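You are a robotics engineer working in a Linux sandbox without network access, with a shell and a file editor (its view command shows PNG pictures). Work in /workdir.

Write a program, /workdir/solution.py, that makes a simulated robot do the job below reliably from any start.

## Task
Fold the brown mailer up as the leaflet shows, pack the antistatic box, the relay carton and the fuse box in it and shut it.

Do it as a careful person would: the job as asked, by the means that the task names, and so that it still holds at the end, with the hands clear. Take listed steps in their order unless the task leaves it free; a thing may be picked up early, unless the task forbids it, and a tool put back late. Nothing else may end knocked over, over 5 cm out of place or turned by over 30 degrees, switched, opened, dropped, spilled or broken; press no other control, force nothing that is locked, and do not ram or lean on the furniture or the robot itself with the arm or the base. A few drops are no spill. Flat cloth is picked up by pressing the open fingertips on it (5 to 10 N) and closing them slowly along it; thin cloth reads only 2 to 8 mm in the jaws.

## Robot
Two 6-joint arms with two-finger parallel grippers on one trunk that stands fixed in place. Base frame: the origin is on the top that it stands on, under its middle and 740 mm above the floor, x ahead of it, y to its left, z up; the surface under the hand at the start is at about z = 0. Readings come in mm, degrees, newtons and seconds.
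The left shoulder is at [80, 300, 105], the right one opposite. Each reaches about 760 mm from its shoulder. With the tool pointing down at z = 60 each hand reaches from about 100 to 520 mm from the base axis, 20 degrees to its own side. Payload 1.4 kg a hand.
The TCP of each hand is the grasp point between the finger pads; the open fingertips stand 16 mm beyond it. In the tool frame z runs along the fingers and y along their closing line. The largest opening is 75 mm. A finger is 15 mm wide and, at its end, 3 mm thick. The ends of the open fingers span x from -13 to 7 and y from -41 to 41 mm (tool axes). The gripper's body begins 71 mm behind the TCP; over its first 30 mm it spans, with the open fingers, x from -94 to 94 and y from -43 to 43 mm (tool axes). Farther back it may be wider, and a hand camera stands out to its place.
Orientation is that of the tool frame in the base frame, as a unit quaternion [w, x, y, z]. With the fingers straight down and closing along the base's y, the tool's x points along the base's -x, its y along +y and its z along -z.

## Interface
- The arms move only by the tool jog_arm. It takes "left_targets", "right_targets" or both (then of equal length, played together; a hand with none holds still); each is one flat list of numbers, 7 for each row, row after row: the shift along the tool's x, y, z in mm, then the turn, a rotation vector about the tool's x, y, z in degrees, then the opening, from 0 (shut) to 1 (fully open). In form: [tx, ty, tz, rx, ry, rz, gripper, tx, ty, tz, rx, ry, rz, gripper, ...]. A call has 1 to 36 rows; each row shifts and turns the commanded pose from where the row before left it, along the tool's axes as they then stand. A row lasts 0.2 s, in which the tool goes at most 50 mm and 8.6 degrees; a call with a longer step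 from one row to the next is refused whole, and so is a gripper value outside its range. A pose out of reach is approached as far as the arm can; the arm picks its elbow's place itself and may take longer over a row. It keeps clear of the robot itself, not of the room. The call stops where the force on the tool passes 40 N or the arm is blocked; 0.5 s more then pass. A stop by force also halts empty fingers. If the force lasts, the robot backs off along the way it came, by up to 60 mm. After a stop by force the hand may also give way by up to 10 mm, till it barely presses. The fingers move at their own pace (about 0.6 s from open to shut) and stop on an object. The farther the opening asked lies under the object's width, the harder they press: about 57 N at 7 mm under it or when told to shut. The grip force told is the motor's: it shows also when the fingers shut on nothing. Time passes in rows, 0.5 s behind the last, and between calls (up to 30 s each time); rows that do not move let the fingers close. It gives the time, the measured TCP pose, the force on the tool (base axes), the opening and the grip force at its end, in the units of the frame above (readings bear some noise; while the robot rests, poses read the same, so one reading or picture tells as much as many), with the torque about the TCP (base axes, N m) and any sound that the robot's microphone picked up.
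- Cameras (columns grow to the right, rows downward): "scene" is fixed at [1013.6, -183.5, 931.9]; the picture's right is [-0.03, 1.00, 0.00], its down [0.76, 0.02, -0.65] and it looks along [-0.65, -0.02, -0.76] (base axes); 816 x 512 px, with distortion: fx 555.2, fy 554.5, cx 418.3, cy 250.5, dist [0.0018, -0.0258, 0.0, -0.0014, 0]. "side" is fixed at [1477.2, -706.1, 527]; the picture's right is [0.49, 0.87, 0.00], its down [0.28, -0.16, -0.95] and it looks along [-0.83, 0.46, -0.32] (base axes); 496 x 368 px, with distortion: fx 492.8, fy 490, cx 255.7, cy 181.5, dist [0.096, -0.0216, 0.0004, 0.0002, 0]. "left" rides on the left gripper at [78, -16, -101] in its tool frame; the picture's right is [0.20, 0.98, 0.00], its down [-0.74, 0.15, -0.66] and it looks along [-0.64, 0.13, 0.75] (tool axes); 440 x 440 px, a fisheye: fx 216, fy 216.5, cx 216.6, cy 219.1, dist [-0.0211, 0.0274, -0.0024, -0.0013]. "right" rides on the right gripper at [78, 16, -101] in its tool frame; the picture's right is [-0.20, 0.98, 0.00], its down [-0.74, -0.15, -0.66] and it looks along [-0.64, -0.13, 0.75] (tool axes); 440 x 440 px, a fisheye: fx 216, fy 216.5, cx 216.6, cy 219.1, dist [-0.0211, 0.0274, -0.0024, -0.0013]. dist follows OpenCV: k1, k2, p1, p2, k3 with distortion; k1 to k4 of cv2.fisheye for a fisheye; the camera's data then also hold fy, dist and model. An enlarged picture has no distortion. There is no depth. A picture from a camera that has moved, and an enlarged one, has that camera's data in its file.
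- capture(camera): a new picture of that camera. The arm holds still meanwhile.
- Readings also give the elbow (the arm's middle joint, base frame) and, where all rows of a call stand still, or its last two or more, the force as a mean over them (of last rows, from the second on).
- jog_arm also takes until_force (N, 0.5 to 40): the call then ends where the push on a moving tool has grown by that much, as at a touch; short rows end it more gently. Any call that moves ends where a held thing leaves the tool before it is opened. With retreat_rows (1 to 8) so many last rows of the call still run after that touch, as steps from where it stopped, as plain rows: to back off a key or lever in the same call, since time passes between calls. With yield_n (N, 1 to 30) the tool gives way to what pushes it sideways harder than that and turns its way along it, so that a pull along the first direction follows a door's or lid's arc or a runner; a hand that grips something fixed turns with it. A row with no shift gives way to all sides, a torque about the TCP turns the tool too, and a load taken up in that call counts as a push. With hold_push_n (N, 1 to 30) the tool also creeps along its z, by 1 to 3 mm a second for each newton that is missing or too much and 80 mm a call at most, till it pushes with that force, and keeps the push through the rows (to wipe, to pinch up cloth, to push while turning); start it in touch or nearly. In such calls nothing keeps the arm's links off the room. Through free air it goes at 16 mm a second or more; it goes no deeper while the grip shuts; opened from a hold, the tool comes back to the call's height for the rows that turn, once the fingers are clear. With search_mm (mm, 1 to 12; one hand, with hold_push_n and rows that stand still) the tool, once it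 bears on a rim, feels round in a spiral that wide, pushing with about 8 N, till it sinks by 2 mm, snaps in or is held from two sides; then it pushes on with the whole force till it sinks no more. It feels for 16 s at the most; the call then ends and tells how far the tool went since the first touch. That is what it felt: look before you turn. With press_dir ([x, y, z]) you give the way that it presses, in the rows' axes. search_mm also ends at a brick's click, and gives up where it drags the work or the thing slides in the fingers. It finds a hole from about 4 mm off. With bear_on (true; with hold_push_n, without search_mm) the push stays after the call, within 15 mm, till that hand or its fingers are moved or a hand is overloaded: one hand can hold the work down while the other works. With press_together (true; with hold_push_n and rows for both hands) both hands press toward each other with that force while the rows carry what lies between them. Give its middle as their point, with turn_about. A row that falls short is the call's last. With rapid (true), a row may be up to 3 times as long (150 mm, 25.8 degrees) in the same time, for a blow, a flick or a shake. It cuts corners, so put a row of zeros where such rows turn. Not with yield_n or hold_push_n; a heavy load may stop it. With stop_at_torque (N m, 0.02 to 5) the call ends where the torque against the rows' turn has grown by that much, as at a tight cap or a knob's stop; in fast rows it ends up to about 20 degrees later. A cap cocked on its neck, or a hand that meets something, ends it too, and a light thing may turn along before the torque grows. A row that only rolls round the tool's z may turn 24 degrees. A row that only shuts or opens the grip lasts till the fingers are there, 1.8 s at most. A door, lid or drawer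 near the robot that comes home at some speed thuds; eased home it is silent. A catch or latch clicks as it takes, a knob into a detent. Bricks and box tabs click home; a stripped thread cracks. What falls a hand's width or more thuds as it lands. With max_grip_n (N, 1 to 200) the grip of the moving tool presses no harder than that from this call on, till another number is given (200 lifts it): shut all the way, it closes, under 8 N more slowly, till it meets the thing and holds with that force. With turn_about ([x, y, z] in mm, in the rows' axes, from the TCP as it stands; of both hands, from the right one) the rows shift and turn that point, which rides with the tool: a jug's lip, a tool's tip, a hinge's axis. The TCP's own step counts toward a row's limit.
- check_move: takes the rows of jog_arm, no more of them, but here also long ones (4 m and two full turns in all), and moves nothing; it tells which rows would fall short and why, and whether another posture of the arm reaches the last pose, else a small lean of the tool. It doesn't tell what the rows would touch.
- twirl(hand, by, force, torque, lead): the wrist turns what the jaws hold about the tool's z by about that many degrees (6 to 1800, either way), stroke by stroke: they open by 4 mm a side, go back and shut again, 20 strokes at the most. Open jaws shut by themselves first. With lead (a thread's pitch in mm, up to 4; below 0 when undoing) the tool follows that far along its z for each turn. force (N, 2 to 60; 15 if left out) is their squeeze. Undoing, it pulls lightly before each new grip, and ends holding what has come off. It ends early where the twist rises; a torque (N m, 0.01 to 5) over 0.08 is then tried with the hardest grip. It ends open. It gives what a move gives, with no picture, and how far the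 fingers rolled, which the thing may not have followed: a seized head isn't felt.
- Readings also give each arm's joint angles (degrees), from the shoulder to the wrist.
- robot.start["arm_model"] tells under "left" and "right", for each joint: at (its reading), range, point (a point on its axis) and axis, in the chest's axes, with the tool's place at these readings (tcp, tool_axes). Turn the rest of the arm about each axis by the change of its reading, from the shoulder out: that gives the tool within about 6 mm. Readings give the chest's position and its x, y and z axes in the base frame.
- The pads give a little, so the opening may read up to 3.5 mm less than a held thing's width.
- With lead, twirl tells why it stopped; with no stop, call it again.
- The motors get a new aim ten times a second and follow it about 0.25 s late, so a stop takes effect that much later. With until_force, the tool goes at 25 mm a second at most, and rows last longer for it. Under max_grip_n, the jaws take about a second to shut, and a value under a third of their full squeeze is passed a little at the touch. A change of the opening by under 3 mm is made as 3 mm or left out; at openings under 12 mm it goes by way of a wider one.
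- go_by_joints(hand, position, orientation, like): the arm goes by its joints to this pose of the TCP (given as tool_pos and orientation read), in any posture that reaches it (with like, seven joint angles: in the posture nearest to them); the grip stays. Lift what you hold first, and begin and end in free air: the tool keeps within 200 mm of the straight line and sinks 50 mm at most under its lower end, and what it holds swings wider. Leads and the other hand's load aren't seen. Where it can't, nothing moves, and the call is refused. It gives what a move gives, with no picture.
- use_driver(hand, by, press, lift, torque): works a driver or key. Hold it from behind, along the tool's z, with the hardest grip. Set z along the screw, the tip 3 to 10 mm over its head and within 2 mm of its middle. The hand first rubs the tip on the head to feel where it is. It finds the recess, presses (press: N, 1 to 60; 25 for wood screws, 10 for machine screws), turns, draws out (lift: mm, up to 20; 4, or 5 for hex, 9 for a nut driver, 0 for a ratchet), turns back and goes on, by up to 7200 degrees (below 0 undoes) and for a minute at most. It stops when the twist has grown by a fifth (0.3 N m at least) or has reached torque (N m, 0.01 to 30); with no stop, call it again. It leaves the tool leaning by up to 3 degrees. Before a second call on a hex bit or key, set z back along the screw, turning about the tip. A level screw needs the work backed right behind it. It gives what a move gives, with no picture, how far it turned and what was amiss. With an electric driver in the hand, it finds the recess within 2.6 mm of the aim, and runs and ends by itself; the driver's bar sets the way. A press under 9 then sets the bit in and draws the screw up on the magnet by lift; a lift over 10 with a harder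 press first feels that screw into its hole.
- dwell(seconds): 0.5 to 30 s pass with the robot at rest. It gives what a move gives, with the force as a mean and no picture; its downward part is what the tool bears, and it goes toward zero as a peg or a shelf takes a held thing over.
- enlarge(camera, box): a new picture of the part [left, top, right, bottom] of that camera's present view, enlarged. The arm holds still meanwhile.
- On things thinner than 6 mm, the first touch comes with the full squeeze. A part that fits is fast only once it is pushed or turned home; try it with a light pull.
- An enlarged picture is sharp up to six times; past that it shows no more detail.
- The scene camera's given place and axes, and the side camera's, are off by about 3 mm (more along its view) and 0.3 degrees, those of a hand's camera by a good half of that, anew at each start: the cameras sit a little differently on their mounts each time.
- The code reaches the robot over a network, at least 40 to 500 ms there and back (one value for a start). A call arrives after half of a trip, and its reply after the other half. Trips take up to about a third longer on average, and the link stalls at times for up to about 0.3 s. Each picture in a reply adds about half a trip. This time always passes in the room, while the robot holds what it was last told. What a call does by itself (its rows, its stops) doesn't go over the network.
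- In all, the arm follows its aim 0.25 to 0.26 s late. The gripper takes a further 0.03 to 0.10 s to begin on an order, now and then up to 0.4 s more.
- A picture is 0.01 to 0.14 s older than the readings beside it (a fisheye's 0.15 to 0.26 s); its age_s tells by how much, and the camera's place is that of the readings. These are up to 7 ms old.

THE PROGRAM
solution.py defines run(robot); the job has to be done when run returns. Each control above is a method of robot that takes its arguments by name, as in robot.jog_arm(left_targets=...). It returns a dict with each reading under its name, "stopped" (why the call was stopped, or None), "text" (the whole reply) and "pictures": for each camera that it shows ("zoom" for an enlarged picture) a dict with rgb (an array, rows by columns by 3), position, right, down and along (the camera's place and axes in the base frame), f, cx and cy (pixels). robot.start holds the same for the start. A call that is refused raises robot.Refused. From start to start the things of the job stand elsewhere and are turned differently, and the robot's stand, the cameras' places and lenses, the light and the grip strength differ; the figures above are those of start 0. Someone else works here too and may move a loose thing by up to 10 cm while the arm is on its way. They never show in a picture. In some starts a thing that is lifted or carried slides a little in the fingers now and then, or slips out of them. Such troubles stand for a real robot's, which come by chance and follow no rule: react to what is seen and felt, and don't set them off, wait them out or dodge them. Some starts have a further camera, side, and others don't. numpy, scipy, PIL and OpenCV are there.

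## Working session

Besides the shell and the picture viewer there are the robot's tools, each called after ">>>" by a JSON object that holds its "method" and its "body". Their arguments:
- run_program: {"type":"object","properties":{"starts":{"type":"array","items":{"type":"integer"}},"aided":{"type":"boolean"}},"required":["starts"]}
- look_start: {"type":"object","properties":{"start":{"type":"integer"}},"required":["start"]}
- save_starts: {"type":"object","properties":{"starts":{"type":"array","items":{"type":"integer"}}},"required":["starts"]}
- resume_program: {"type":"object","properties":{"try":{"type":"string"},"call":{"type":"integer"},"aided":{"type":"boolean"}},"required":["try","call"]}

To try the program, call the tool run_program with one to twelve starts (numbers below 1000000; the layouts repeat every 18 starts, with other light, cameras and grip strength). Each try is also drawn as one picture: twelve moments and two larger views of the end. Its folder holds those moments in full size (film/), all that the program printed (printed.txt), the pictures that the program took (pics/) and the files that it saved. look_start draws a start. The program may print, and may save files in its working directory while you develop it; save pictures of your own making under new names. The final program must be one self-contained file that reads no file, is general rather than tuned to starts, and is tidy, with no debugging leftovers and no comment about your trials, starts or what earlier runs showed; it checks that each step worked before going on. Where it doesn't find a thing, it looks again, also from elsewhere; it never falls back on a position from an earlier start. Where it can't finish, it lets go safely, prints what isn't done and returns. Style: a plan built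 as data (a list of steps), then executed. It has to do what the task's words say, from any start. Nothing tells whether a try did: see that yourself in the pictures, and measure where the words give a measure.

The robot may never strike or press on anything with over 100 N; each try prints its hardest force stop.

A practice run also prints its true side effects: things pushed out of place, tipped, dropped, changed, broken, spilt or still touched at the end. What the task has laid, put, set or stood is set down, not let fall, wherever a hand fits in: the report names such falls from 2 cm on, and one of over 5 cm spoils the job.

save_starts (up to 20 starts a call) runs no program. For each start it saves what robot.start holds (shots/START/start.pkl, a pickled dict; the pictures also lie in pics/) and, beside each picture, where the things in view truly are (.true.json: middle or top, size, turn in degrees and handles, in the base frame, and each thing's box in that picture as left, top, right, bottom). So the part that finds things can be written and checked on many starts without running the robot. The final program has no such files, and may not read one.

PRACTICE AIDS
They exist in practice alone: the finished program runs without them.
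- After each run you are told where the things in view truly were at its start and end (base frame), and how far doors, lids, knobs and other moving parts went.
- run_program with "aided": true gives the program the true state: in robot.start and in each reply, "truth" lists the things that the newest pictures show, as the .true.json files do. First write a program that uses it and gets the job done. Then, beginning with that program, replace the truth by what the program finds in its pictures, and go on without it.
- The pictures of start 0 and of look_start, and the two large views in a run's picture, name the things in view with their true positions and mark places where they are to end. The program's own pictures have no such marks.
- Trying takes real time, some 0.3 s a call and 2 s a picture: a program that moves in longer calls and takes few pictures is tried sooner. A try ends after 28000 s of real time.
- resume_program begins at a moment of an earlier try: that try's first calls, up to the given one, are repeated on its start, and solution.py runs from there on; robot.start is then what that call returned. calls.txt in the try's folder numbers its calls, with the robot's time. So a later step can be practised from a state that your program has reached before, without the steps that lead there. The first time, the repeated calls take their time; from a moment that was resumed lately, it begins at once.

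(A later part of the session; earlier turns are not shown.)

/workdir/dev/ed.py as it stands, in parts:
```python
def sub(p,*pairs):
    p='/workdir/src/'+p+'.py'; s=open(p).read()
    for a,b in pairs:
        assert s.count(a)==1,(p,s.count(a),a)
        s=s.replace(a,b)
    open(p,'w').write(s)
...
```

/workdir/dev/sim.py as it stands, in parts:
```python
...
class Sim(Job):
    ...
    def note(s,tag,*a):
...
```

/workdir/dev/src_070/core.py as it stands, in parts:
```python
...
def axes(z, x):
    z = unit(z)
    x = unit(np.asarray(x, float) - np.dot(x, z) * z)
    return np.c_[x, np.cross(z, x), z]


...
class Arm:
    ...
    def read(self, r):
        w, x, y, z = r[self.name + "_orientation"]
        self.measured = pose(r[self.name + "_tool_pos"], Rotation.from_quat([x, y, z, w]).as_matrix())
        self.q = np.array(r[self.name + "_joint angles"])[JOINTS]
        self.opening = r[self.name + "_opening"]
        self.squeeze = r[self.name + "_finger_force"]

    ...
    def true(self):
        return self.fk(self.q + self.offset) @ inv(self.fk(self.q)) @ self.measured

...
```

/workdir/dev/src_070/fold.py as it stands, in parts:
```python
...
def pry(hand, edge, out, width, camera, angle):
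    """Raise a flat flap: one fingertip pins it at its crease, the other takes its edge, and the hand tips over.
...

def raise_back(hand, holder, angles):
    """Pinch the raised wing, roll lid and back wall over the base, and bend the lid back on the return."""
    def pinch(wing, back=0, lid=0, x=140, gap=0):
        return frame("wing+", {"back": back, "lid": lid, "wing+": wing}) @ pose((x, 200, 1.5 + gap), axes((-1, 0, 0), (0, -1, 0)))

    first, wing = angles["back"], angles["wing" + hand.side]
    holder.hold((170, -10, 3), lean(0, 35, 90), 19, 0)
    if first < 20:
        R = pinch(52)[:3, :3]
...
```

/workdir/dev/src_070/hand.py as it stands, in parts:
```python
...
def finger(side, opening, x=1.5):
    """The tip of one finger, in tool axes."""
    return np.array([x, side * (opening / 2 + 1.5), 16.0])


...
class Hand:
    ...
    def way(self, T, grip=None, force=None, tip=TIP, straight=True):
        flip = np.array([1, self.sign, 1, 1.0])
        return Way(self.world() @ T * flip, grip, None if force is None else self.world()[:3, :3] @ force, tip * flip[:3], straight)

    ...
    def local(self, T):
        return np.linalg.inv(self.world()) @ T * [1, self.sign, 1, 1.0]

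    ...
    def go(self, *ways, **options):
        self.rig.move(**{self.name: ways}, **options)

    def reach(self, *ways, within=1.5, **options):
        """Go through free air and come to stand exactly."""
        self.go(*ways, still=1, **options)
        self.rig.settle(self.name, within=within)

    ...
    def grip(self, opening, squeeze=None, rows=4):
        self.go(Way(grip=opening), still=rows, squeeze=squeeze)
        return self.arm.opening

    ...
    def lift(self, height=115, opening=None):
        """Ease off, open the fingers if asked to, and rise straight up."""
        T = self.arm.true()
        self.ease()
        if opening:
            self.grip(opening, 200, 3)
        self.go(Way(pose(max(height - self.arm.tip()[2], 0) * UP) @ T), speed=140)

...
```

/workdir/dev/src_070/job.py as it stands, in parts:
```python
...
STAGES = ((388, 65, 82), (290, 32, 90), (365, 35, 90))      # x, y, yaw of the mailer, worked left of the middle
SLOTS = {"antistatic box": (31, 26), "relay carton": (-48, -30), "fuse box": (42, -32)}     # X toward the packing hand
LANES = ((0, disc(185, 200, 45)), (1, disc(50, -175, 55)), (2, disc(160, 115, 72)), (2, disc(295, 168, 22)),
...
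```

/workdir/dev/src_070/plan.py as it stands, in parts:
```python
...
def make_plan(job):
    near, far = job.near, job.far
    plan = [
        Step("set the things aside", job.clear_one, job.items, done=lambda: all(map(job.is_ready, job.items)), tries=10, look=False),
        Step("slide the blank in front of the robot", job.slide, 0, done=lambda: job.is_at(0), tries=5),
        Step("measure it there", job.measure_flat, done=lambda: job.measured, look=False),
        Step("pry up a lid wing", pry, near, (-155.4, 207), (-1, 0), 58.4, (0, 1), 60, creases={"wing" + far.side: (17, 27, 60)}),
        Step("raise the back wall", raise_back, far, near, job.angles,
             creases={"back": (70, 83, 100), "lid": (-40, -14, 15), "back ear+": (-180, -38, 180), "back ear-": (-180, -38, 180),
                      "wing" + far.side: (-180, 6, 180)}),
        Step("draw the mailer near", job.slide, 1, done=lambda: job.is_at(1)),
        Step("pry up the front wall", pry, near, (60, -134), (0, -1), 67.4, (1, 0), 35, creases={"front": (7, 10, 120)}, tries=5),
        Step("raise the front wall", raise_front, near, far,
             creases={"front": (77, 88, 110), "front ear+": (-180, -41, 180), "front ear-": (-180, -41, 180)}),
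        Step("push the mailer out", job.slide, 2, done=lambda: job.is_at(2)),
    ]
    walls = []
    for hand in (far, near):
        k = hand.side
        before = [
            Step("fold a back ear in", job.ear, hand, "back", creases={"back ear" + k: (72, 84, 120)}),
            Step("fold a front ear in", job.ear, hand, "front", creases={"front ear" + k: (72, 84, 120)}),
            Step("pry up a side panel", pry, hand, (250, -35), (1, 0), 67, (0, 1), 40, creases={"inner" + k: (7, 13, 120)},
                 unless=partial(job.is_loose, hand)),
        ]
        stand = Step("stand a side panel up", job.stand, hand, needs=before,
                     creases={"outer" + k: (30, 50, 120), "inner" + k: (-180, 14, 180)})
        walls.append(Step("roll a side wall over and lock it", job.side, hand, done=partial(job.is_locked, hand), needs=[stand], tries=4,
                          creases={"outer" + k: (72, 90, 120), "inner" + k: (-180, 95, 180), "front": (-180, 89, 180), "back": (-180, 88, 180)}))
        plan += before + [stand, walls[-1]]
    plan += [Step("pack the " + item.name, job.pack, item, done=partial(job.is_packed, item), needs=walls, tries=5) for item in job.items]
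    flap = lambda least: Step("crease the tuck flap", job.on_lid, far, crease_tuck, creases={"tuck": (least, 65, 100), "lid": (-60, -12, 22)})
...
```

```bash
cd /workdir && for s in 57 61 62 65 68 69; do echo "== $s"; awk '/^#3 /,/^#4 /' runs/070_start$s/out.txt | cut -c1-175 | head -24; done
```

```text
== 57
#3 pry up a lid wing c127 t=198
   . pry down c132 l(-134,205,-1) e(-1,-0,-0) o67.2 g0 F-100.0,204.4,-0.4/-167.1,205.5,-2.5 N20/1 L=-0 (1.1,-0.8,0.0)
   . pry down c133 l(-134,205,-2) e(-0,0,-0) o67.2 g0 F-100.0,204.3,-0.5/-167.2,205.9,-2.5 N19/1 L=-0 (1.1,-0.8,0.0)
   . pry shut c134 l(-135,205,-2) e(-1,0,-1) o63.8 g10 F-102.9,204.4,-1.3/-166.6,205.9,-2.8 N20/1 L=0 (1.0,0.2,0.0)
   . pry rest c136 l(-134,205,3) e(1,-0,1) o67.7 g0 F-100.1,204.2,7.3/-167.1,205.8,-2.2 N12/1 L=0 (1.1,-0.8,0.0)
   . pry step c137 l(-138,205,2) e(1,-0,1) o58.1 g0 F-109.1,204.3,6.3/-166.6,205.5,-2.2 N11/1 L=0 (1.1,-0.8,0.0)
   . pry down c139 l(-138,204,-1) e(-1,0,0) o57.6 g0 F-109.3,203.2,-0.4/-166.9,205.2,-2.4 N18/1 L=0 (1.1,-0.8,0.0)
   . pry down c140 l(-138,204,-2) e(0,-0,-0) o57.6 g0 F-109.1,202.6,-0.7/-166.6,205.1,-2.4 N17/1 L=0 (1.1,-0.8,0.0)
   . pry shut c141 l(-140,203,-2) e(-2,-1,-0) o50.4 g12 F-115.3,202.4,-0.9/-165.6,204.1,-2.4 N18/1 L=0 (1.1,-0.8,0.0)
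   . pry rest c143 l(-140,204,1) e(0,1,0) o54.2 g0 F-113.4,202.9,5.2/-167.0,204.9,-2.2 N12/1 L=0 (2.3,-1.7,-1.0)
   . pry step c144 l(-137,203,2) e(1,-0,0) o59.0 g0 F-108.2,201.9,6.5/-166.5,204.3,-2.1 N12/0 L=0 (2.3,-1.7,-1.0)
   . pry down c146 l(-138,202,-2) e(-1,-1,0) o58.8 g0 F-108.5,200.3,-0.8/-167.2,203.5,-2.3 N18/1 L=0 (2.3,-1.7,-1.0)
   . pry down c147 l(-138,202,-2) e(0,0,-0) o58.8 g0 F-108.4,200.4,-1.1/-167.1,203.6,-2.4 N19/1 L=0 (2.3,-1.7,-1.0)
   . pry shut c148 l(-138,202,-2) e(-0,-0,-0) o55.2 g9 F-110.3,200.3,-1.1/-165.4,203.5,-2.4 N18/1 L=0 (1.3,-1.8,0.0)
   . pry 12 c149 l(-134,202,5) e(3,-0,1) o49.7 g0 F-109.9,200.3,0.7/-158.8,202.8,9.0 N19/1 L=0 (1.3,-1.8,0.0)
   . pry 62 c150 l(-117,204,20) e(6,2,-4) o42.0 g0 F-106.3,204.0,2.4/-127.7,204.5,38.5 N23/1 L=0 (0.3,-2.0,0.0)
 look9 0.81 t=270 M=(391,67,81) moved(0.5,-3.2,-0.4) err(0.2,-1.2,-0.4) W-=1[0]
   . pry down c164 l(-134,205,1) e(-1,-0,0) o66.5 g0 F-101.0,204.7,2.4/-167.5,205.8,0.2 N19/1  (-0.2,1.2,0.4)
   . pry down c165 l(-134,205,1) e(0,-1,-0) o66.5 g0 F-100.9,203.5,2.0/-167.3,205.6,0.3 N18/1  (-1.2,1.0,0.4)
   . pry shut c166 l(-145,205,0) e(-10,-1,-1) o43.7 g0 F-122.8,203.8,-0.2/-166.5,205.3,0.2 N17/2  (-0.2,1.2,0.4)
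   . pry rest c168 l(-144,205,4) e(0,0,0) o47.5 g0 F-120.2,204.2,7.1/-167.2,205.5,0.5 N11/1  (-1.2,1.0,0.4)
   . pry step c169 l(-138,203,5) e(1,-1,0) o59.3 g0 F-108.2,202.7,9.3/-166.8,204.0,0.5 N13/1  (-1.2,1.0,0.4)
   . pry down c171 l(-138,204,1) e(-1,0,-0) o59.0 g0 F-108.8,202.6,1.6/-167.7,205.1,-0.1 N19/1  (-1.2,1.0,0.4)
   . pry down c172 l(-138,204,1) e(-0,-0,-0) o59.0 g0 F-108.8,202.0,1.1/-167.7,205.2,-0.0 N20/1  (-1.2,1.0,0.4)
== 61
#3 pry up a lid wing c125 t=180
   . pry down c131 l(-135,205,-3) e(-1,-0,-0) o66.6 g0 F-101.3,204.8,-2.1/-167.9,205.2,-4.4 N19/1  (0.2,-1.0,-0.0)
   . pry down c132 l(-135,205,-3) e(0,-0,-0) o66.6 g0 F-101.3,204.0,-2.4/-167.9,205.2,-4.3 N19/1  (0.2,-1.0,-0.0)
   . pry shut c133 l(-136,205,-3) e(-2,-0,0) o63.0 g9 F-104.6,204.3,-2.3/-167.6,205.3,-4.1 N20/0  (0.0,0.0,-0.0)
   . pry rest c135 l(-137,205,1) e(-0,0,0) o66.6 g0 F-104.0,204.2,5.3/-169.9,205.2,-3.8 N13/2  (1.1,-0.8,-0.0)
   . pry step c136 l(-140,205,0) e(1,0,0) o60.6 g0 F-109.7,204.5,4.4/-169.7,205.4,-3.9 N11/1  (1.1,-0.8,-0.0)
   . pry down c138 l(-139,203,-3) e(-0,-1,-0) o60.3 g0 F-109.2,202.4,-2.1/-169.5,204.3,-4.5 N19/1  (1.1,-0.8,-0.0)
   . pry down c139 l(-139,203,-3) e(-0,-1,-0) o60.3 g0 F-109.3,201.3,-2.3/-169.5,204.3,-4.6 N19/1  (1.1,-0.8,-0.0)
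   . pry shut c140 l(-140,202,-4) e(-1,-2,-0) o54.3 g8 F-113.4,200.7,-2.7/-167.6,203.0,-4.4 N19/1  (0.0,0.0,-0.0)
   . pry 12 c141 l(-139,202,4) e(1,1,1) o54.3 g8 F-112.6,201.1,-0.7/-166.1,203.5,7.9 N20/1 W-=11 (0.0,0.0,-0.0)
   . pry 62 c142 l(-121,207,22) e(5,5,-0) o40.5 g0 F-111.1,206.9,4.3/-131.7,207.3,39.1 N25/0  (-0.8,-1.1,1.0)
 look8 0.88 t=239 M=(394,69,82) moved(-0.1,-3.9,-0.1) err(0.7,-2.8,-1.1) W-=2[2]
   . pry down c156 l(-133,205,0) e(-0,-1,0) o66.6 g0 F-100.1,205.2,1.4/-166.7,205.6,-1.3 N19/1  (-0.7,2.8,1.1)
   . pry down c157 l(-133,205,-0) e(0,-0,-0) o66.6 g0 F-100.0,204.4,1.2/-166.5,205.5,-1.5 N19/2  (-0.7,2.8,1.1)
   . pry shut c158 l(-144,205,-1) e(-10,-1,-2) o43.8 g0 F-121.7,204.5,-1.4/-165.5,205.2,-1.5 N16/1  (0.3,2.9,1.1)
   . pry rest c160 l(-142,205,3) e(0,1,0) o47.4 g0 F-118.8,205.2,6.1/-165.6,205.7,-0.9 N11/1  (0.3,2.9,1.1)
   . pry step c161 l(-136,204,4) e(0,-1,0) o59.4 g0 F-107.0,204.0,8.3/-165.7,204.4,-0.9 N11/1  (-0.7,2.8,1.1)
   . pry down c163 l(-137,204,-0) e(-0,-0,-0) o59.1 g0 F-107.2,203.8,0.9/-166.2,205.0,-1.5 N18/1  (-0.7,2.8,1.1)
   . pry down c164 l(-137,204,-1) e(-0,-0,-0) o59.1 g0 F-107.2,203.0,0.5/-166.2,205.0,-1.8 N19/1  (-0.7,2.8,1.1)
   . pry shut c165 l(-144,203,-1) e(-7,-1,-1) o42.9 g0 F-122.4,202.8,-1.3/-165.3,204.1,-1.6 N18/1  (0.3,2.9,1.1)
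   . pry rest c167 l(-143,205,2) e(-0,0,0) o46.8 g0 F-119.8,204.0,5.9/-166.1,205.1,-1.1 N11/0  (-0.7,2.8,1.1)
   . pry step c168 l(-137,204,3) e(-1,-0,0) o58.5 g0 F-108.1,203.1,7.9/-166.0,204.2,-1.0 N13/0  (-0.7,2.8,1.1)
   . pry down c170 l(-137,203,-1) e(-1,-0,-1) o58.2 g0 F-108.3,202.1,0.0/-166.5,204.3,-2.0 N19/1  (-0.7,2.8,1.1)
   . pry down c171 l(-137,203,-1) e(-0,-0,-0) o58.2 g0 F-108.4,201.5,-0.1/-166.5,204.6,-2.0 N18/2  (-0.7,2.8,1.1)
== 62
#3 pry up a lid wing c102 t=156
   . pry down c107 r(-135,205,2) e(-1,-0,-0) o66.6 g0 F-102.0,204.5,3.0/-168.6,205.8,1.4 N1/18  (0.0,0.0,0.0)
   . pry down c108 r(-135,205,2) e(0,-1,-0) o66.8 g0 F-101.5,203.4,2.8/-168.2,205.7,1.5 N2/16  (0.0,0.0,0.0)
   . pry shut c109 r(-136,204,2) e(-1,-1,-0) o60.1 g9 F-105.9,202.9,2.3/-166.0,205.0,1.6 N2/19  (1.1,0.8,-1.0)
   . pry rest c111 r(-137,205,6) e(0,1,0) o63.8 g0 F-105.7,204.3,10.4/-168.9,206.1,1.9 N1/11  (0.2,1.0,-1.0)
   . pry step c112 r(-139,205,6) e(1,0,0) o60.7 g0 F-108.6,204.0,10.1/-168.7,205.4,2.0 N2/11  (0.2,1.0,-1.0)
   . pry down c114 r(-139,203,2) e(-0,-1,0) o60.5 g0 F-108.3,201.8,2.8/-168.8,204.2,1.3 N0/19  (0.2,1.0,-1.0)
   . pry down c115 r(-138,203,2) e(0,0,-0) o60.7 g0 F-108.1,201.6,2.4/-168.7,204.7,1.3 N2/18  (0.2,1.0,-1.0)
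   . pry shut c116 r(-140,203,2) e(-2,-0,-0) o53.8 g10 F-113.6,201.6,2.1/-167.4,204.0,1.4 N1/18  (1.1,0.8,-1.0)
   . pry 12 c117 r(-139,202,9) e(1,-0,1) o53.8 g10 F-112.5,201.2,4.1/-165.5,203.7,13.4 N1/19 W+=11 (1.1,0.8,-1.0)
   . pry 62 c118 r(-121,205,24) e(5,2,-3) o43.3 g0 F-109.6,204.7,5.1/-131.9,204.8,42.2 N1/20  (1.1,0.8,-1.0)
 look7 0.86 t=215 M=(383,-67,97) moved(1.1,-1.5,-1.0) err(0.0,-2.3,-0.0) W+=6[6]
   . pry down c132 r(-132,208,1) e(-1,-0,-0) o67.4 g0 F-98.0,207.6,2.1/-165.4,208.0,0.6 N1/18  (-0.0,2.3,0.0)
   . pry down c133 r(-132,208,1) e(-0,-0,-0) o67.4 g0 F-98.0,207.3,1.5/-165.4,207.9,0.8 N1/18  (-0.0,2.3,0.0)
   . pry shut c134 r(-132,208,1) e(-0,-0,-0) o65.9 g8 F-99.0,207.3,1.5/-164.9,207.9,0.8 N1/18  (-0.0,2.3,0.0)
   . pry rest c136 r(-131,208,6) e(1,0,0) o69.7 g0 F-96.8,207.7,9.6/-166.0,208.0,1.4 N0/10  (-0.2,1.3,0.0)
   . pry step c137 r(-135,207,5) e(3,-0,1) o60.1 g0 F-105.2,207.2,9.0/-164.8,207.5,1.2 N1/11  (-0.2,1.3,0.0)
   . pry down c139 r(-135,206,1) e(-1,-0,-0) o60.1 g0 F-104.9,205.7,1.6/-165.0,206.1,0.8 N1/18  (-0.2,1.3,0.0)
   . pry down c140 r(-135,205,1) e(0,-1,0) o60.3 g0 F-104.5,205.0,1.5/-164.8,205.3,1.1 N1/19  (-0.2,1.3,0.0)
   . pry shut c141 r(-134,205,1) e(1,-0,0) o58.4 g6 F-104.8,205.3,1.6/-163.2,205.7,1.0 N1/20  (-0.2,1.3,0.0)
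   . pry rest c143 r(-135,207,5) e(1,1,-0) o62.2 g0 F-104.3,206.5,8.0/-166.2,206.9,1.1 N1/10  (-1.2,1.4,0.0)
   . pry step c144 r(-136,207,5) e(1,1,0) o59.0 g0 F-106.8,206.7,8.1/-165.4,207.0,1.3 N2/11  (-1.2,1.4,0.0)
   . pry down c146 r(-137,206,1) e(-1,0,0) o59.0 g0 F-107.1,205.2,1.6/-166.1,205.9,0.8 N1/19  (-1.2,1.4,0.0)
   . pry down c147 r(-136,205,1) e(0,-1,0) o59.2 g0 F-106.9,204.4,1.7/-166.1,204.9,1.2 N2/18  (-1.2,1.4,0.0)
== 65
#3 pry up a lid wing c117 t=170
   . pry down c121 r(-133,207,3) e(-1,-0,0) o67.5 g0 F-98.8,207.1,3.8/-166.3,207.4,2.3 N1/19  (0.0,0.0,-0.0)
   . pry down c122 r(-133,207,3) e(0,-1,-0) o67.8 g0 F-98.6,206.5,3.7/-166.4,206.7,2.4 N1/20  (0.0,0.0,-0.0)
   . pry shut c123 r(-131,207,3) e(2,-0,0) o60.2 g13 F-100.5,207.0,3.9/-160.7,207.2,2.4 N1/20  (0.0,0.0,-0.0)
   . pry rest c125 r(-131,208,7) e(0,1,-0) o64.1 g0 F-99.7,208.1,10.6/-163.3,208.5,2.9 N1/10  (0.0,0.0,-0.0)
   . pry step c126 r(-133,208,7) e(2,1,0) o60.8 g0 F-102.6,207.4,10.7/-162.9,208.1,3.1 N1/12  (0.0,0.0,-0.0)
   . pry down c128 r(-131,206,3) e(1,-1,-0) o58.0 g0 F-102.0,206.2,3.7/-160.0,206.5,2.7 N1/19  (0.0,0.0,-0.0)
   . pry down c129 r(-131,206,3) e(0,-0,0) o58.0 g0 F-101.8,206.0,3.6/-159.8,206.3,2.9 N1/21  (0.0,0.0,-0.0)
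   . pry shut c130 r(-131,206,3) e(0,-0,0) o57.4 g14 F-102.0,206.1,3.6/-159.4,206.4,3.0 N1/20  (0.0,0.0,-0.0)
   . pry 12 c131 r(-130,206,10) e(0,0,1) o57.1 g12 F-101.7,206.1,4.7/-157.8,206.6,15.6 N1/19 W+=12 (0.0,0.0,-0.0)
   . pry 62 c132 r(-111,211,25) e(4,5,-5) o43.1 g0 F-100.2,211.4,6.3/-121.5,211.1,43.8 N1/18 W+=20 (0.0,0.0,-0.0)
 look8 0.88 t=224 M=(387,-67,99) moved(-0.6,-2.7,0.3) err(-0.6,-2.7,0.3) W+=21[20]
#4 raise the back wall c140 t=224
== 68
#3 pry up a lid wing c113 t=198
   . pry down c117 l(-133,206,4) e(-1,-0,0) o67.4 g0 F-99.5,205.5,4.6/-166.9,205.6,3.5 N20/2  (0.0,0.0,-0.0)
   . pry down c118 l(-133,206,4) e(0,0,-0) o67.7 g0 F-99.0,205.6,4.5/-166.7,205.7,3.4 N21/2  (0.0,0.0,-0.0)
   . pry shut c119 l(-130,206,4) e(4,0,-0) o58.9 g12 F-100.2,205.5,4.6/-159.1,205.7,3.4 N20/1  (-1.0,-0.1,-0.0)
   . pry rest c121 l(-131,206,8) e(0,1,0) o62.7 g0 F-99.6,206.2,11.3/-161.9,206.4,4.1 N12/0  (0.0,0.0,-0.0)
   . pry step c122 l(-132,206,8) e(1,1,0) o59.5 g0 F-102.5,206.3,11.4/-161.6,206.5,4.3 N12/1  (0.0,0.0,-0.0)
   . pry down c124 l(-132,205,4) e(-1,-0,0) o59.7 g0 F-102.0,204.8,4.6/-161.7,204.9,3.8 N22/1  (0.0,0.0,-0.0)
   . pry down c125 l(-132,205,4) e(0,0,0) o59.5 g0 F-102.1,204.8,4.6/-161.6,205.0,4.1 N20/2  (0.0,0.0,-0.0)
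   . pry shut c126 l(-130,205,4) e(2,0,0) o55.8 g8 F-102.4,205.1,4.6/-158.2,205.3,4.1 N22/1  (0.0,0.0,-0.0)
   . pry 12 c127 l(-129,205,11) e(1,-0,0) o55.7 g8 F-101.3,204.5,5.2/-155.8,204.9,16.5 N21/2 W-=12 (0.0,0.0,-0.0)
  NOTE c128 stopped in row 8 (left hand): the held thing left the tool; the commanded pose is now the measured one
   . pry 62 c129 l(-108,206,21) e(7,0,-10) o41.3 g0 F-97.7,205.9,3.1/-119.0,205.1,38.5 N20/4 W-=20 (0.1,-1.0,-0.0)
 look8 0.83 t=256 M=(389,68,83) moved(1.4,-2.4,-0.1) err(0.2,-0.5,-0.1) W-=21[20]
#4 raise the back wall c137 t=256
== 69
#3 pry up a lid wing c113 t=180
   . pry down c119 l(-131,213,4) e(-1,-1,0) o66.7 g0 F-98.0,212.4,5.6/-164.7,213.6,3.3 N20/1 FE-=0 BE+=0 (0.0,-0.0,0.0)
   . pry down c120 l(-131,213,4) e(0,-0,-0) o66.7 g0 F-97.9,212.2,5.1/-164.6,213.5,3.3 N17/1 FE-=0 BE+=0 (0.0,-0.0,0.0)
   . pry shut c121 l(-132,213,4) e(-1,-0,-1) o63.2 g9 F-100.8,212.0,4.6/-164.0,213.3,3.2 N19/1 FE-=0 BE+=0 (-1.0,-0.1,0.0)
   . pry rest c123 l(-130,214,9) e(2,1,1) o67.1 g0 F-96.3,212.8,13.5/-162.7,214.3,4.0 N10/1 FE-=0 BE+=0 (0.1,-1.0,0.0)
   . pry step c124 l(-134,213,8) e(1,0,1) o57.7 g0 F-105.6,212.4,12.4/-162.7,213.5,4.0 N11/1 FE-=0 BE+=0 (0.1,-1.0,0.0)
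   . pry down c126 l(-134,211,4) e(-0,-0,0) o58.1 g0 F-104.7,210.6,4.7/-162.8,211.7,3.3 N19/1 FE-=0 BE+=0 (0.1,-1.0,0.0)
   . pry down c127 l(-134,211,4) e(-0,-0,0) o58.1 g0 F-104.7,210.6,4.7/-162.8,211.7,3.6 N20/1 FE-=0 BE+=0 (0.1,-1.0,0.0)
   . pry shut c128 l(-132,211,4) e(1,-0,-0) o55.4 g15 F-104.7,210.2,4.5/-160.1,211.3,3.3 N19/2 FE-=0 BE+=0 (0.1,-1.0,0.0)
   . pry 12 c129 l(-131,212,10) e(1,1,0) o55.4 g15 F-103.9,211.3,5.4/-158.3,212.3,15.3 N17/1 FE-=0 BE+=0 W-=12 (0.1,-1.0,0.0)
   . pry 62 c130 l(-113,220,30) e(4,9,-0) o54.6 g12 F-99.2,220.0,6.2/-126.9,219.5,53.3 N20/1 FE-=0 BE+=0 W-=62 (0.1,-1.0,0.0)
 look7 0.82 t=243 M=(372,51,81) moved(0.1,0.4,-0.6) err(0.3,-0.6,0.4) W-=29[28]
#4 raise the back wall c138 t=243
```

```bash
cd /workdir && for s in 57 61 62; do echo "== $s"; awk '/^#3 /,/^#4 /' runs/070_start$s/out.txt | cut -c1-150 | tail -n +25 | grep -v 'pry down\|pry rest' | head -24; done; for s in 62 68 69 57; do echo "== $s front"; awk '/^#6 /,/^#7 /' runs/070_start$s/out.txt | cut -c1-150 | grep -v 'pry down\|pry rest'; done; sed -n 1,50p dev/src_069/fold.py | sed -n 10,48p
```

```text
== 57
   . pry shut c173 l(-146,204,-0) e(-8,-0,-1) o43.0 g0 F-124.4,202.6,-0.3/-167.3,204.9,-0.1 N18/1  (-1.2,1.0,0.4)
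   . pry step c176 l(-138,202,5) e(1,-1,0) o58.6 g0 F-108.9,200.9,8.8/-166.9,203.7,0.5 N13/1  (-1.2,1.0,0.4)
   . pry shut c180 l(-143,202,-0) e(-4,-1,-1) o42.5 g4 F-121.3,200.4,-0.6/-163.7,203.5,0.0 N18/1  (-1.0,0.0,0.4)
   . pry 12 c181 l(-140,201,5) e(2,-1,1) o41.3 g0 F-120.1,199.5,0.8/-160.7,202.3,8.3 N19/1  (-1.0,0.0,0.4)
   . pry 62 c182 l(-125,205,21) e(5,3,2) o40.1 g0 F-115.8,203.9,3.4/-135.1,205.4,38.5 N24/1  (-1.0,0.0,0.4)
 look10 0.83 t=326 M=(391,66,82) moved(-1.4,0.1,0.2) err(0.8,-0.8,-0.3) W-=1[0]
   . pry shut c196 l(-144,207,0) e(-10,-1,-1) o43.2 g5 F-121.9,206.8,-0.3/-165.1,207.7,0.4 N19/0  (0.2,0.9,0.3)
   . pry step c199 l(-137,206,5) e(1,-2,0) o58.8 g0 F-107.5,205.8,8.9/-165.7,206.7,0.5 N13/1  (-0.8,0.8,0.3)
   . pry shut c203 l(-143,207,-0) e(-6,-0,-1) o43.9 g4 F-121.5,206.2,-0.4/-165.4,207.6,0.3 N19/1  (0.2,0.9,0.3)
   . pry step c206 l(-137,205,2) e(1,-2,-2) o58.8 g0 F-108.2,203.8,5.4/-166.4,205.7,-2.1 N12/2  (0.3,-0.0,-0.7)
   . pry shut c210 l(-137,204,-1) e(0,0,0) o57.8 g10 F-108.2,203.0,-0.8/-166.0,204.8,-2.0 N22/1  (0.3,-0.0,-0.7)
   . pry 12 c211 l(-136,204,6) e(0,0,1) o57.6 g8 F-107.8,203.2,1.1/-164.4,205.1,11.5 N20/0 W-=12 (0.3,-0.0,-0.7)
   . pry 62 c212 l(-117,209,26) e(5,5,0) o55.0 g13 F-103.4,208.1,1.9/-130.1,209.4,49.9 N23/0 W-=64 (0.3,-0.0,-0.7)
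 look11 0.82 t=384 M=(391,65,81) moved(-0.7,-0.7,-0.1) err(0.1,-1.4,-0.4) W-=29[30]
#4 raise the back wall c220 t=384
== 61
   . pry shut c172 l(-144,203,-2) e(-7,-0,-1) o42.9 g0 F-122.9,202.0,-1.4/-165.8,204.1,-1.6 N17/2  (-0.7,2.8,1.1)
   . pry 12 c173 l(-143,202,3) e(1,-0,0) o42.6 g0 F-122.4,201.5,-0.5/-164.4,203.3,6.4 N19/1  (-0.7,2.8,1.1)
   . pry 62 c174 l(-129,207,21) e(4,5,2) o41.4 g0 F-118.8,207.5,3.0/-139.6,207.2,38.7 N21/0  (-0.7,2.8,1.1)
 look9 0.87 t=294 M=(393,86,84) moved(16.9,3.7,1.7) err(0.9,-2.7,-0.3) W-=6[5]
   . pry shut c188 l(-142,206,-1) e(-10,-1,-1) o42.0 g4 F-121.3,206.2,-1.6/-163.3,206.8,-1.2 N19/1 W-=-0 (0.0,2.9,0.3)
   . pry step c191 l(-135,205,3) e(-0,-1,0) o58.5 g0 F-106.4,205.2,7.1/-164.4,205.6,-0.7 N14/1 W-=-0 (-0.9,2.7,1.3)
   . pry shut c195 l(-138,206,-2) e(-3,-1,-0) o43.8 g6 F-116.4,205.0,-1.8/-160.2,206.0,-1.3 N20/1 W-=-0 (0.2,1.9,1.3)
   . pry step c198 l(-133,204,2) e(0,-1,-0) o58.5 g0 F-103.9,203.7,5.6/-162.0,204.9,-1.1 N14/1 W-=-0 (0.2,1.9,1.3)
   . pry shut c202 l(-132,204,-2) e(1,-0,-0) o42.3 g5 F-111.2,203.5,-2.2/-153.5,204.9,-1.6 N21/1 W-=-0 (-0.8,1.7,1.3)
   . pry 12 c203 l(-130,204,4) e(2,-0,1) o41.1 g0 F-110.0,203.3,-0.3/-150.2,204.4,8.4 N21/1 W-=3 (-0.8,1.7,1.3)
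   . pry 62 c204 l(-116,210,20) e(4,6,2) o42.0 g0 F-106.0,210.5,1.5/-125.4,209.2,38.8 N24/1 W-=3 (0.2,1.9,1.3)
 look10 0.86 t=346 M=(392,102,84) moved(16.5,1.9,0.4) err(0.5,-3.0,-0.9) W-=2[3]
FAILED pry up a lid wing
== 62
   . pry shut c148 r(-135,205,1) e(2,-1,-0) o55.6 g14 F-107.3,204.5,1.6/-162.9,205.0,0.8 N1/19  (-1.2,1.4,0.0)
   . pry 12 c149 r(-134,205,9) e(1,-0,2) o55.6 g13 F-106.3,204.4,3.5/-160.8,205.0,14.5 N1/16 W+=17 (-1.2,1.4,0.0)
   . pry 62 c150 r(-114,209,28) e(6,5,0) o54.6 g7 F-100.6,209.5,4.0/-127.3,209.4,51.5 N0/28 W+=68 (-1.2,1.4,0.0)
 look8 0.89 t=284 M=(383,-67,97) moved(0.0,-0.5,-0.4) err(0.1,-2.8,0.6) W+=34[32]
#4 raise the back wall c158 t=284
== 62 front
#6 pry up the front wall c209 t=397
   . pry shut c215 r(58,-107,-4) e(-1,-2,-1) o57.5 g11 F57.9,-135.8,-4.9/58.2,-78.3,-3.3 N2/20  (0.7,-3.4,1.0)
  NOTE c216 right hand out of reach, approached as far as the arm can: row 1 (row 1: the arm can't take that pose from this posture; short by 0.0 mm a
  NOTE c217 stopped in row 2 (right hand): the force on the tool passed its limit at 40 N (the readings are from after the stop); the commanded pose i
   . pry step c219 r(60,-102,1) e(-3,-1,-5) o68.5 g0 F59.9,-135.6,-3.7/60.1,-67.9,6.3 N1/11  (-0.2,-0.4,-0.0)
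   . pry shut c223 r(60,-102,-4) e(-0,0,-0) o62.8 g14 F59.9,-133.2,-4.8/59.3,-70.4,-3.4 N1/22  (-0.3,-2.4,-0.0)
   . pry 12 c224 r(58,-99,4) e(-2,2,2) o62.6 g14 F58.4,-130.2,9.6/57.7,-68.5,-1.0 N1/22 F=11 (-0.3,-2.4,-0.0)
   . pry 37 c225 r(58,-91,19) e(-2,5,3) o62.6 g13 F58.6,-116.7,36.9/57.2,-65.0,1.5 N0/22 F=36 (-0.3,-2.4,-0.0)
  NOTE c227 right hand out of reach, approached as far as the arm can: row 1 (row 1: the arm can't take that pose from this posture; short by 0.0 mm a
 look12 0.82 t=448 M=(299,-35,91) moved(-1.9,-5.0,0.2) err(-1.6,-2.6,0.2) F=12[10]
#7 raise the front wall c233 t=448
== 68 front
#6 pry up the front wall c177 t=358
   . pry shut c185 l(60,-102,0) e(-0,2,-0) o68.0 g8 F60.6,-135.5,-0.7/59.4,-67.6,1.5 N21/1  (-0.2,-0.5,0.0)
   . pry step c188 l(60,-104,5) e(1,1,1) o68.6 g0 F61.4,-137.9,0.4/59.5,-70.0,9.8 N12/1  (-0.2,0.5,0.0)
   . pry shut c192 l(58,-102,1) e(-0,2,0) o64.8 g11 F58.9,-134.1,-0.1/56.8,-69.4,1.6 N22/1  (-0.2,0.5,0.0)
   . pry 12 c193 l(59,-97,7) e(1,4,-1) o53.3 g0 F60.2,-123.0,11.2/57.8,-70.5,2.2 N19/1  (-0.2,-0.5,0.0)
   . pry 37 c194 l(59,-90,17) e(1,6,-4) o51.5 g0 F59.6,-111.1,32.1/57.5,-68.6,2.9 N19/1  (-0.2,-0.5,0.0)
 look11 0.87 t=416 M=(295,33,88) moved(-1.2,1.3,0.4) err(0.1,-1.2,0.3) F=-1[0]
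   . pry shut c210 l(60,-103,1) e(-0,3,-0) o66.2 g7 F60.2,-136.1,-0.4/60.3,-70.0,1.9 N20/0  (0.0,-0.8,-0.3)
   . pry 12 c211 l(59,-102,9) e(-1,1,1) o65.0 g11 F59.0,-133.6,14.5/59.2,-69.7,2.8 N20/1 F=12 (0.0,-0.8,-0.3)
   . pry 37 c212 l(59,-94,22) e(-1,3,-0) o64.6 g10 F59.6,-120.7,40.0/59.3,-67.5,3.4 N20/0 F=37 (0.0,-0.8,-0.3)
 look12 0.86 t=456 M=(295,33,88) moved(-0.0,0.1,-0.0) err(0.0,-1.1,0.3) F=11[12]
#7 raise the front wall c220 t=456
== 69 front
#6 pry up the front wall c183 t=347
   . pry shut c191 l(58,-100,-2) e(0,3,-0) o67.5 g7 F58.0,-134.2,-3.6/57.6,-66.7,-1.3 N19/1  (0.8,0.7,-0.2)
   . pry step c194 l(58,-104,1) e(1,1,-0) o67.9 g0 F58.5,-137.3,-3.1/58.5,-70.0,5.8 N11/0  (0.8,0.7,-0.2)
   . pry shut c198 l(58,-103,-2) e(1,1,0) o64.0 g10 F58.2,-134.5,-2.5/57.6,-70.5,-1.2 N19/1  (0.8,0.7,-0.2)
   . pry 12 c199 l(57,-96,5) e(-1,6,-1) o53.4 g0 F57.3,-122.4,8.9/56.2,-69.7,0.2 N18/0  (0.8,-0.3,-0.2)
   . pry 37 c200 l(56,-88,15) e(-2,8,-3) o49.5 g0 F57.0,-108.7,29.0/55.4,-67.5,1.7 N15/1  (0.8,-0.3,-0.2)
 look10 0.89 t=402 M=(287,33,91) moved(0.6,2.8,0.6) err(-0.2,-0.9,0.8) F=-2[0]
   . pry shut c216 l(57,-103,-3) e(-0,2,0) o64.7 g11 F56.9,-134.9,-3.9/56.7,-70.3,-1.4 N21/2  (0.2,-1.2,-0.8)
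   . pry 12 c217 l(56,-101,6) e(-1,1,1) o64.7 g11 F56.4,-132.8,11.0/55.9,-69.0,0.4 N19/0 F=12 (0.2,-1.2,-0.8)
   . pry 37 c218 l(55,-93,20) e(-2,4,2) o64.7 g9 F55.2,-119.4,37.6/54.1,-65.7,1.6 N18/2 F=36 (0.2,-1.2,-0.8)
 look11 0.86 t=439 M=(287,33,91) moved(-0.5,-0.1,-0.1) err(-0.7,-1.0,0.7) F=10[13]
#7 raise the front wall c226 t=439
== 57 front
#6 pry up the front wall c272 t=500
   . pry shut c280 l(58,-103,-5) e(-0,3,0) o61.4 g9 F59.0,-133.8,-6.3/58.0,-72.4,-4.7 N20/1  (-0.6,-2.1,-0.5)
   . pry step c283 l(62,-96,-1) e(-0,1,-2) o68.2 g0 F62.6,-130.2,-5.7/61.6,-62.6,3.5 N10/1  (0.1,5.9,1.5)
   . pry shut c287 l(61,-94,-5) e(1,3,0) o60.0 g7 F62.2,-124.3,-6.1/60.7,-64.3,-4.4 N20/1  (0.2,4.9,1.5)
   . pry step c290 l(66,-87,-1) e(-0,1,-2) o68.4 g0 F66.5,-121.3,-5.5/65.0,-53.5,3.5 N10/1  (1.0,11.0,3.5)
   . pry shut c294 l(65,-86,-5) e(0,2,-0) o62.4 g11 F65.9,-117.2,-5.1/63.9,-54.8,-4.0 N19/1  (1.0,10.0,3.5)
   . pry 12 c295 l(63,-84,5) e(-2,2,2) o62.4 g11 F64.0,-114.5,10.5/61.9,-53.2,-1.0 N19/1 BE+=-36 F=12 (1.0,10.0,3.5)
   . pry 37 c296 l(64,-74,19) e(-1,6,4) o62.4 g10 F65.2,-99.6,36.8/62.9,-48.4,1.0 N22/1 BE+=-36 F=37 (1.0,10.0,3.5)
  NOTE c298 left hand out of reach, approached as far as the arm can: row 1 (row 1: the arm can't take that pose from this posture; short by 0.0 mm an
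 look15 0.83 t=570 M=(281,34,93) moved(1.3,10.2,3.4) err(0.3,0.3,-0.1) F=12[10]
#7 raise the front wall c304 t=570
def pry(hand, edge, out, width, camera, angle):
    """Raise a flat flap: one fingertip pins it at its crease, the other takes its edge, and the hand tips over.

    Both fingertips are first pressed down alike; from the pose that this gives, the whole press is moved to the pinning one."""
    edge, out, camera = (np.array([*v, 0.0]) for v in (edge, out, camera))
    R = axes(-UP, camera)
    side = -np.sign(R[:, 1] @ out)

    def pinning(p, turn, opening, **options):
        return hand.way(at(p, rot(np.cross(out, UP) * turn) @ R, finger(side, opening)), **options)

    pin, wide, press = edge - (width - 0.5) * out + 3 * UP, min(75, width + 9), -20 * UP
    hand.go(pinning(pin + 100 * UP, -2, wide, grip=wide, straight=False))
    for tries_left in (2, 1, 0):
        hand.reach(pinning(pin + 9 * UP, -2, wide, grip=wide))
        hand.go(pinning(pin, -2, wide), pinning(pin, -2, wide, force=press), speed=50, still=1)
        level = hand.local(hand.arm.true())
        hand.go(hand.way(level, force=press, tip=finger(side, width - 6)), still=1)
        hand.job.note("pry down", hand)
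        landed, opening = hand.tip(finger(side, hand.arm.opening)), hand.grip(width - 16, 11, 6)
        hand.job.note("pry shut", hand)
        amiss = opening + 3 - width          # how far from its place the pinning fingertip stands
        if abs(amiss) < 2.7 or not tries_left:
            break
        dragged = hand.tip(finger(side, hand.grip(min(opening + 4, 75)))) - landed
        pin += out * (dragged @ out + np.clip(amiss, -5, 3))
        hand.lift(12)
    R, tip = level[:3, :3], finger(side, opening)
    pin = hand.tip(tip)
    for turn in (12, angle + 2):
        hand.go(pinning(pin, turn, opening, force=0.9 * press, tip=tip), speed=60, turn=30)
        hand.job.note(f"pry {turn}", hand)
    hand.go(pinning(pin, angle + 2, opening, grip=min(opening + 4, 75), force=0.2 * press, tip=tip), still=1)
    hand.grip(75, 200, 3)
    pin[2] = 3
    hand.go(pinning(pin + 7 * UP, angle, opening), pinning(pin + 47 * UP - 7 * out, angle, opening),
            pinning(pin + 107 * UP - 7 * out, 0, opening), speed=120)
```

```bash
cd /workdir && cat dev/ed.py && python3 - <<'E'
import sys; sys.path.insert(0,'dev')
from ed import *
s=open('src/fold.py').read()
a=s.index('def pry('); b=s.index('def raise_back(')
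new='''def pry(hand, edge, out, width, camera, angle):
    """Raise a flat flap: one fingertip pins it at its crease, the other takes its edge, and the hand tips over.

    The opening at which the fingers stop tells how far from the crease the pinning one stands."""
    edge, out, camera = (np.array([*v, 0.0]) for v in (edge, out, camera))
    R = axes(-UP, camera)
    side = -np.sign(R[:, 1] @ out)
    pin, press = edge - (width - 0.5) * out + 3 * UP, -23 * UP

    def pinning(p, turn, opening, which=side, **options):
        return hand.way(at(p, rot(np.cross(out, UP) * turn) @ R, finger(which, opening)), **options)

    def land():
        hand.reach(pinning(pin + 9 * UP, -2, 75, grip=75))
        hand.go(pinning(pin, -2, 75), pinning(pin, -2, 75, force=press), speed=50, still=1)

    def step(opening, wider):
        """Rest on the outer fingertip and set the pinning one down anew."""
        foot = hand.tip(finger(-side, opening))
        resting = lambda turn, opening: pinning(foot, turn, opening, -side, grip=opening, force=0.5 * press, tip=finger(-side, opening))
        hand.go(resting(0, opening), speed=50, still=2)
        hand.go(resting(-6, opening), speed=50, still=1)
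        hand.go(resting(-6, wider), speed=50, still=3)
        hand.job.note("pry step", hand)
        hand.go(pinning(foot, 0, wider, -side, force=press), speed=50, still=1)

    hand.go(pinning(pin + 100 * UP, -2, 75, grip=75, straight=False))
    land()
    for tries_left in (3, 2, 1, 0):
        level = hand.local(hand.arm.true())          # both fingertips are down; most of the press now goes to the pinning one
        hand.go(hand.way(level, force=press, tip=finger(side, 0.68 * hand.arm.opening)), still=1)
        hand.job.note("pry down", hand)
        R, opening = level[:3, :3], hand.grip(width - 18, 11, 6)
        hand.job.note("pry shut", hand)
        amiss = opening + 3 - width
        if -2.2 < amiss < 3 or not tries_left:
            break
        if amiss > -12:
            step(min(opening + 4, 75), min(width + 1.5, 75))
        else:
            pin += 7 * out
            hand.lift(14)
            land()
    tip = finger(side, opening)
    pin = hand.tip(tip)
    hand.go(*[pinning(pin, turn, opening, force=0.9 * press, tip=tip) for turn in (6, angle + 2)], speed=70, turn=33)
    hand.job.note(f"pry {angle}", hand)
    hand.go(pinning(pin, angle + 2, opening, grip=min(opening + 4, 75), force=0.2 * press, tip=tip), still=1)
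    hand.grip(75, 200, 3)
    pin[2] = 3
    hand.go(pinning(pin + 7 * UP, angle, opening), pinning(pin + 47 * UP - 7 * out, angle, opening),
            pinning(pin + 107 * UP - 7 * out, 0, opening), speed=120)


'''
open('src/fold.py','w').write(s[:a]+new+s[b:])
sub('job',('SLOTS = {"antistatic box": (31, 26), "relay carton": (-48, -30), "fuse box": (42, -32)}','SLOTS = {"antistatic box": (10, 26), "relay carton": (-42, -30), "fuse box": (40, -32)}'))
sub('plan',('pry, near, (-155.4, 207), (-1, 0), 58.4, (0, 1), 60, creases={"wing" + far.side: (17, 27, 60)}),','pry, near, (-159, 207), (-1, 0), 58.4, (0, 1), 60, creases={"wing" + far.side: (17, 27, 60)}, tries=6),'),
 ('creases={"front": (7, 10, 120)}, tries=5)','creases={"front": (7, 10, 120)}, tries=6)'),
 ('unless=partial(job.is_loose, hand)),','unless=partial(job.is_loose, hand), tries=6),'))
E
sed -n 1,80p dev/sim.py
```

```text
def sub(p,*pairs):
    p='/workdir/src/'+p+'.py'; s=open(p).read()
    for a,b in pairs:
        assert s.count(a)==1,(p,s.count(a),a)
        s=s.replace(a,b)
    open(p,'w').write(s)
def block(p,first,after,text):
    p='/workdir/src/'+p+'.py'; s=open(p).read(); a=s.index(first); b=s.index(after,a+1) if after else len(s)
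    open(p,'w').write(s[:a]+text+s[b:])
"""offline: perfect arms and perfect sight; reports clearances with the detailed hull model"""
import sys,time,copy; sys.path[:0]=['/workdir/src']; sys.path.append('/workdir/dev')
from plan import *; import gt, model
np.set_printoptions(suppress=True,precision=1,linewidth=200)
OLD=lambda A:{k.replace('front ear','fear').replace('back ear','bear'):v for k,v in A.items()}
LOW=[]
class Fake:
    class Refused(Exception): pass
    def __init__(s,n): s.start=gt.start(n); s.t=0; s.width=2
    def jog_arm(s,**kw):
        r=dict(stopped=None,text='')
        for h in HANDS:
            if h+'_targets' in kw:
                R=np.reshape(kw[h+'_targets'],(-1,7)); n=len(R)
                if np.linalg.norm(R[:,:3],axis=1).max()>50 or np.linalg.norm(R[:,3:6],axis=1).max()>8.6: print('  ROW TOO LONG',np.linalg.norm(R[:,:3],axis=1).max(),np.linalg.norm(R[:,3:6],axis=1).max())
            a=s.job.rig.arm[h]; q=a.goal-a.offset; T=a.fk(q); x,y,z,w=Rotation.from_matrix(T[:3,:3]).as_quat()
            r.update({h+'_tool_pos':list(T[:3,3]),h+'_orientation':[w,x,y,z],h+'_joint angles':list(np.insert(q,2,0)),h+'_opening':max(a.grip,s.width),h+'_finger_force':14})
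        s.t+=0.2*n+0.6; return r
class Sim(Job):
    def __init__(s,n,report=True,jitter=0):
        f=Fake(n); f.job=s; Job.__init__(s,f); s.n=n; s.packing=False; s.report=report; s.trace={h:[] for h in HANDS}; s.count=0; s.tag=''; s.jit=jitter
        for h in HANDS:
            def row(q,bend,grip,a=s.rig.arm[h],h=h): s.trace[h].append((q,grip)); return Arm.row(a,q,bend,grip)
            s.rig.arm[h].row=row
        s.rig.move=s.move; s.eyes.capture=lambda c:s.v; s.eyes.enlarge=lambda *a:None; s.eyes.calibrate=lambda v,M:s.M
        s.v=s.eyes.view('scene',f.start['pictures']['scene']); s.T=gt.truth(n)
    def spot(s,item,views,z=0,near=None):
        if item.T is None: x,y,z,a=s.T[item.name]; item.T=place(x+s.jit*np.random.randn(),y+s.jit*np.random.randn(),a)
        return True
    def side(s,h): Job.side(s,h); s.locks[h.side]=2
    def pick(s,item,*a): s.rig.robot.width=item.size[1]; Job.pick(s,item,*a)
    def put(s,*a): Job.put(s,*a); s.rig.robot.width=2
    def measure(s,views,expected): s.angles.update(expected); return True
    def look(s,expected=None): s.angles.update(expected or {}); Job.look(s,expected)
    def note(s,tag,*a):
        s.tag=tag; w=tag.split(); k=a[0].side if a else ''
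        if w[0]=='tuck': s.angles['tuck']=min(65,float(w[1]))
        if w[0]=='start': s.angles['wing'+k]=35
        if w[0]=='pinch' and s.stage==2: s.angles['lid']=-15
        if w[0]=='wing': s.angles['wing'+k]=min(90,int(w[1])+30)
        if w[0]=='front' and w[1]!='ear': s.angles['front']=min(90,int(w[1])+5)
        if w[1:2]==['ear']: s.angles[w[0]+' ear'+k]=min(77,int(w[2])+10)
        if w[0]=='back' and w[1]!='ear': s.angles.update(back=int(w[1]),lid=int(w[2]))
        if w[0]=='lid' and len(w)>1: s.angles['lid']=int(w[1])
        if w[0]=='wall': s.angles['front']=90
        if w[0]=='raise' and not is_rolled(s.angles,'-' if k=='+' else '+'): s.angles['front']=68
        if w[0]=='raise': s.angles['outer'+k]=50
        if w[0]=='in': s.rig.robot.width=8.5
        if w[0]=='again': s.angles.update({'outer'+k:90,'top'+k:80,'inner'+k:100})
    def move(s,**kw):
        for h in HANDS: s.trace[h].clear()
        Rig.move(s.rig,**kw); s.count+=1
        if not s.report or s.M is None: return
        A=s.rig.arm; n=max(map(len,s.trace.values())); I=sorted({*range(0,n,2),n-1}); P={h:{i:model.parts(h,*(s.trace[h][i] if s.trace[h] else (A[h].goal,A[h].grip))) for i in I} for h in HANDS}
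        for h in HANDS:
            if h not in kw: continue
            LOW.extend((s.stage,*p,s.count) for i in I for nm,H,T in P[h][i] if nm not in('foot','upper') for p in model.tf(T,H.P) if p[2]<27 and s.stage>=0 and not s.packing)
            free=any(not w.straight for w in kw[h]); o=[]; other=P['left' if h=='right' else 'right']; shape=OLD(s.angles)
            for name,fn,lim in(('card',lambda i:model.card(P[h][i],s.M,shape,skip=('tipP','tipM')),8 if free else 0),('floor',lambda i:model.floor(P[h][i]),10),('own',lambda i:model.own(P[h][i]),25),('other',lambda i:model.gap(P[h][i],other[i]+model.MAST),22)):
                v,i=min((fn(i),i) for i in I)
                if v[0]<lim: o.append(f'{name}{v}@{i+1}/{n}')
            w=kw[h][-1]
            if w.T is not None:
                F=A[h].fk(A[h].goal); e=np.linalg.norm(rotvec((inv(w.T)@F)[:3,:3])); d=np.linalg.norm(apply(F,w.tip)-apply(w.T,w.tip))
                if e>5 or d>1.5: o.append(f'off {e:.0f}deg {d:.0f}mm q={A[h].goal.round()}')
            if o: print(f'  [{s.count} {s.tag}]',h[0],'FREE' if free else '',' '.join(o).replace("'",''))
import job as JOB
FB=JOB.find_blank
def play(n,first=0,last=99,report=True,jitter=0):
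    JOB.find_blank=FB; j=Sim(n,report and first==0,jitter); j.survey(); P=make_plan(j); JOB.find_blank=lambda v:(None,0)
    for i,st in enumerate(P[:last+1]):
        j.report=report and i>=first; j.rig.robot.width=60 if st.act is pry else 2; j.tag=''; j.packing=st.name.startswith('pack')
        if j.report: print(i,st.name,f't={j.rig.robot.t:.0f}')
        carry_out(j,st)
    return j
if __name__=='__main__': play(*map(int,sys.argv[1:]))
```

```bash
cd /workdir && export OMP_NUM_THREADS=1 OPENBLAS_NUM_THREADS=1; (timeout 500 python3 dev/sim.py 1 19 21 2>&1 | cut -c1-170 | tail -30) & (timeout 500 python3 dev/sim.py 4 3 3 2>&1 | cut -c1-170 | tail -30); wait
```

```text
3 pry up a lid wing t=115
  [77 pry 60] r FREE off 16deg 1mm q=[-13.  30.  62.  86.  46. -14.]
19 pack the antistatic box t=683
  [366 ] l FREE off 5deg 0mm q=[-11.  22.  76.  86.  45. -11.]
20 pack the relay carton t=712
  [382 ] l FREE off 5deg 0mm q=[-11.  22.  76.  86.  45. -11.]
21 pack the fuse box t=742
  [398 ] l FREE off 5deg 0mm q=[-11.  22.  76.  86.  45. -11.]
```

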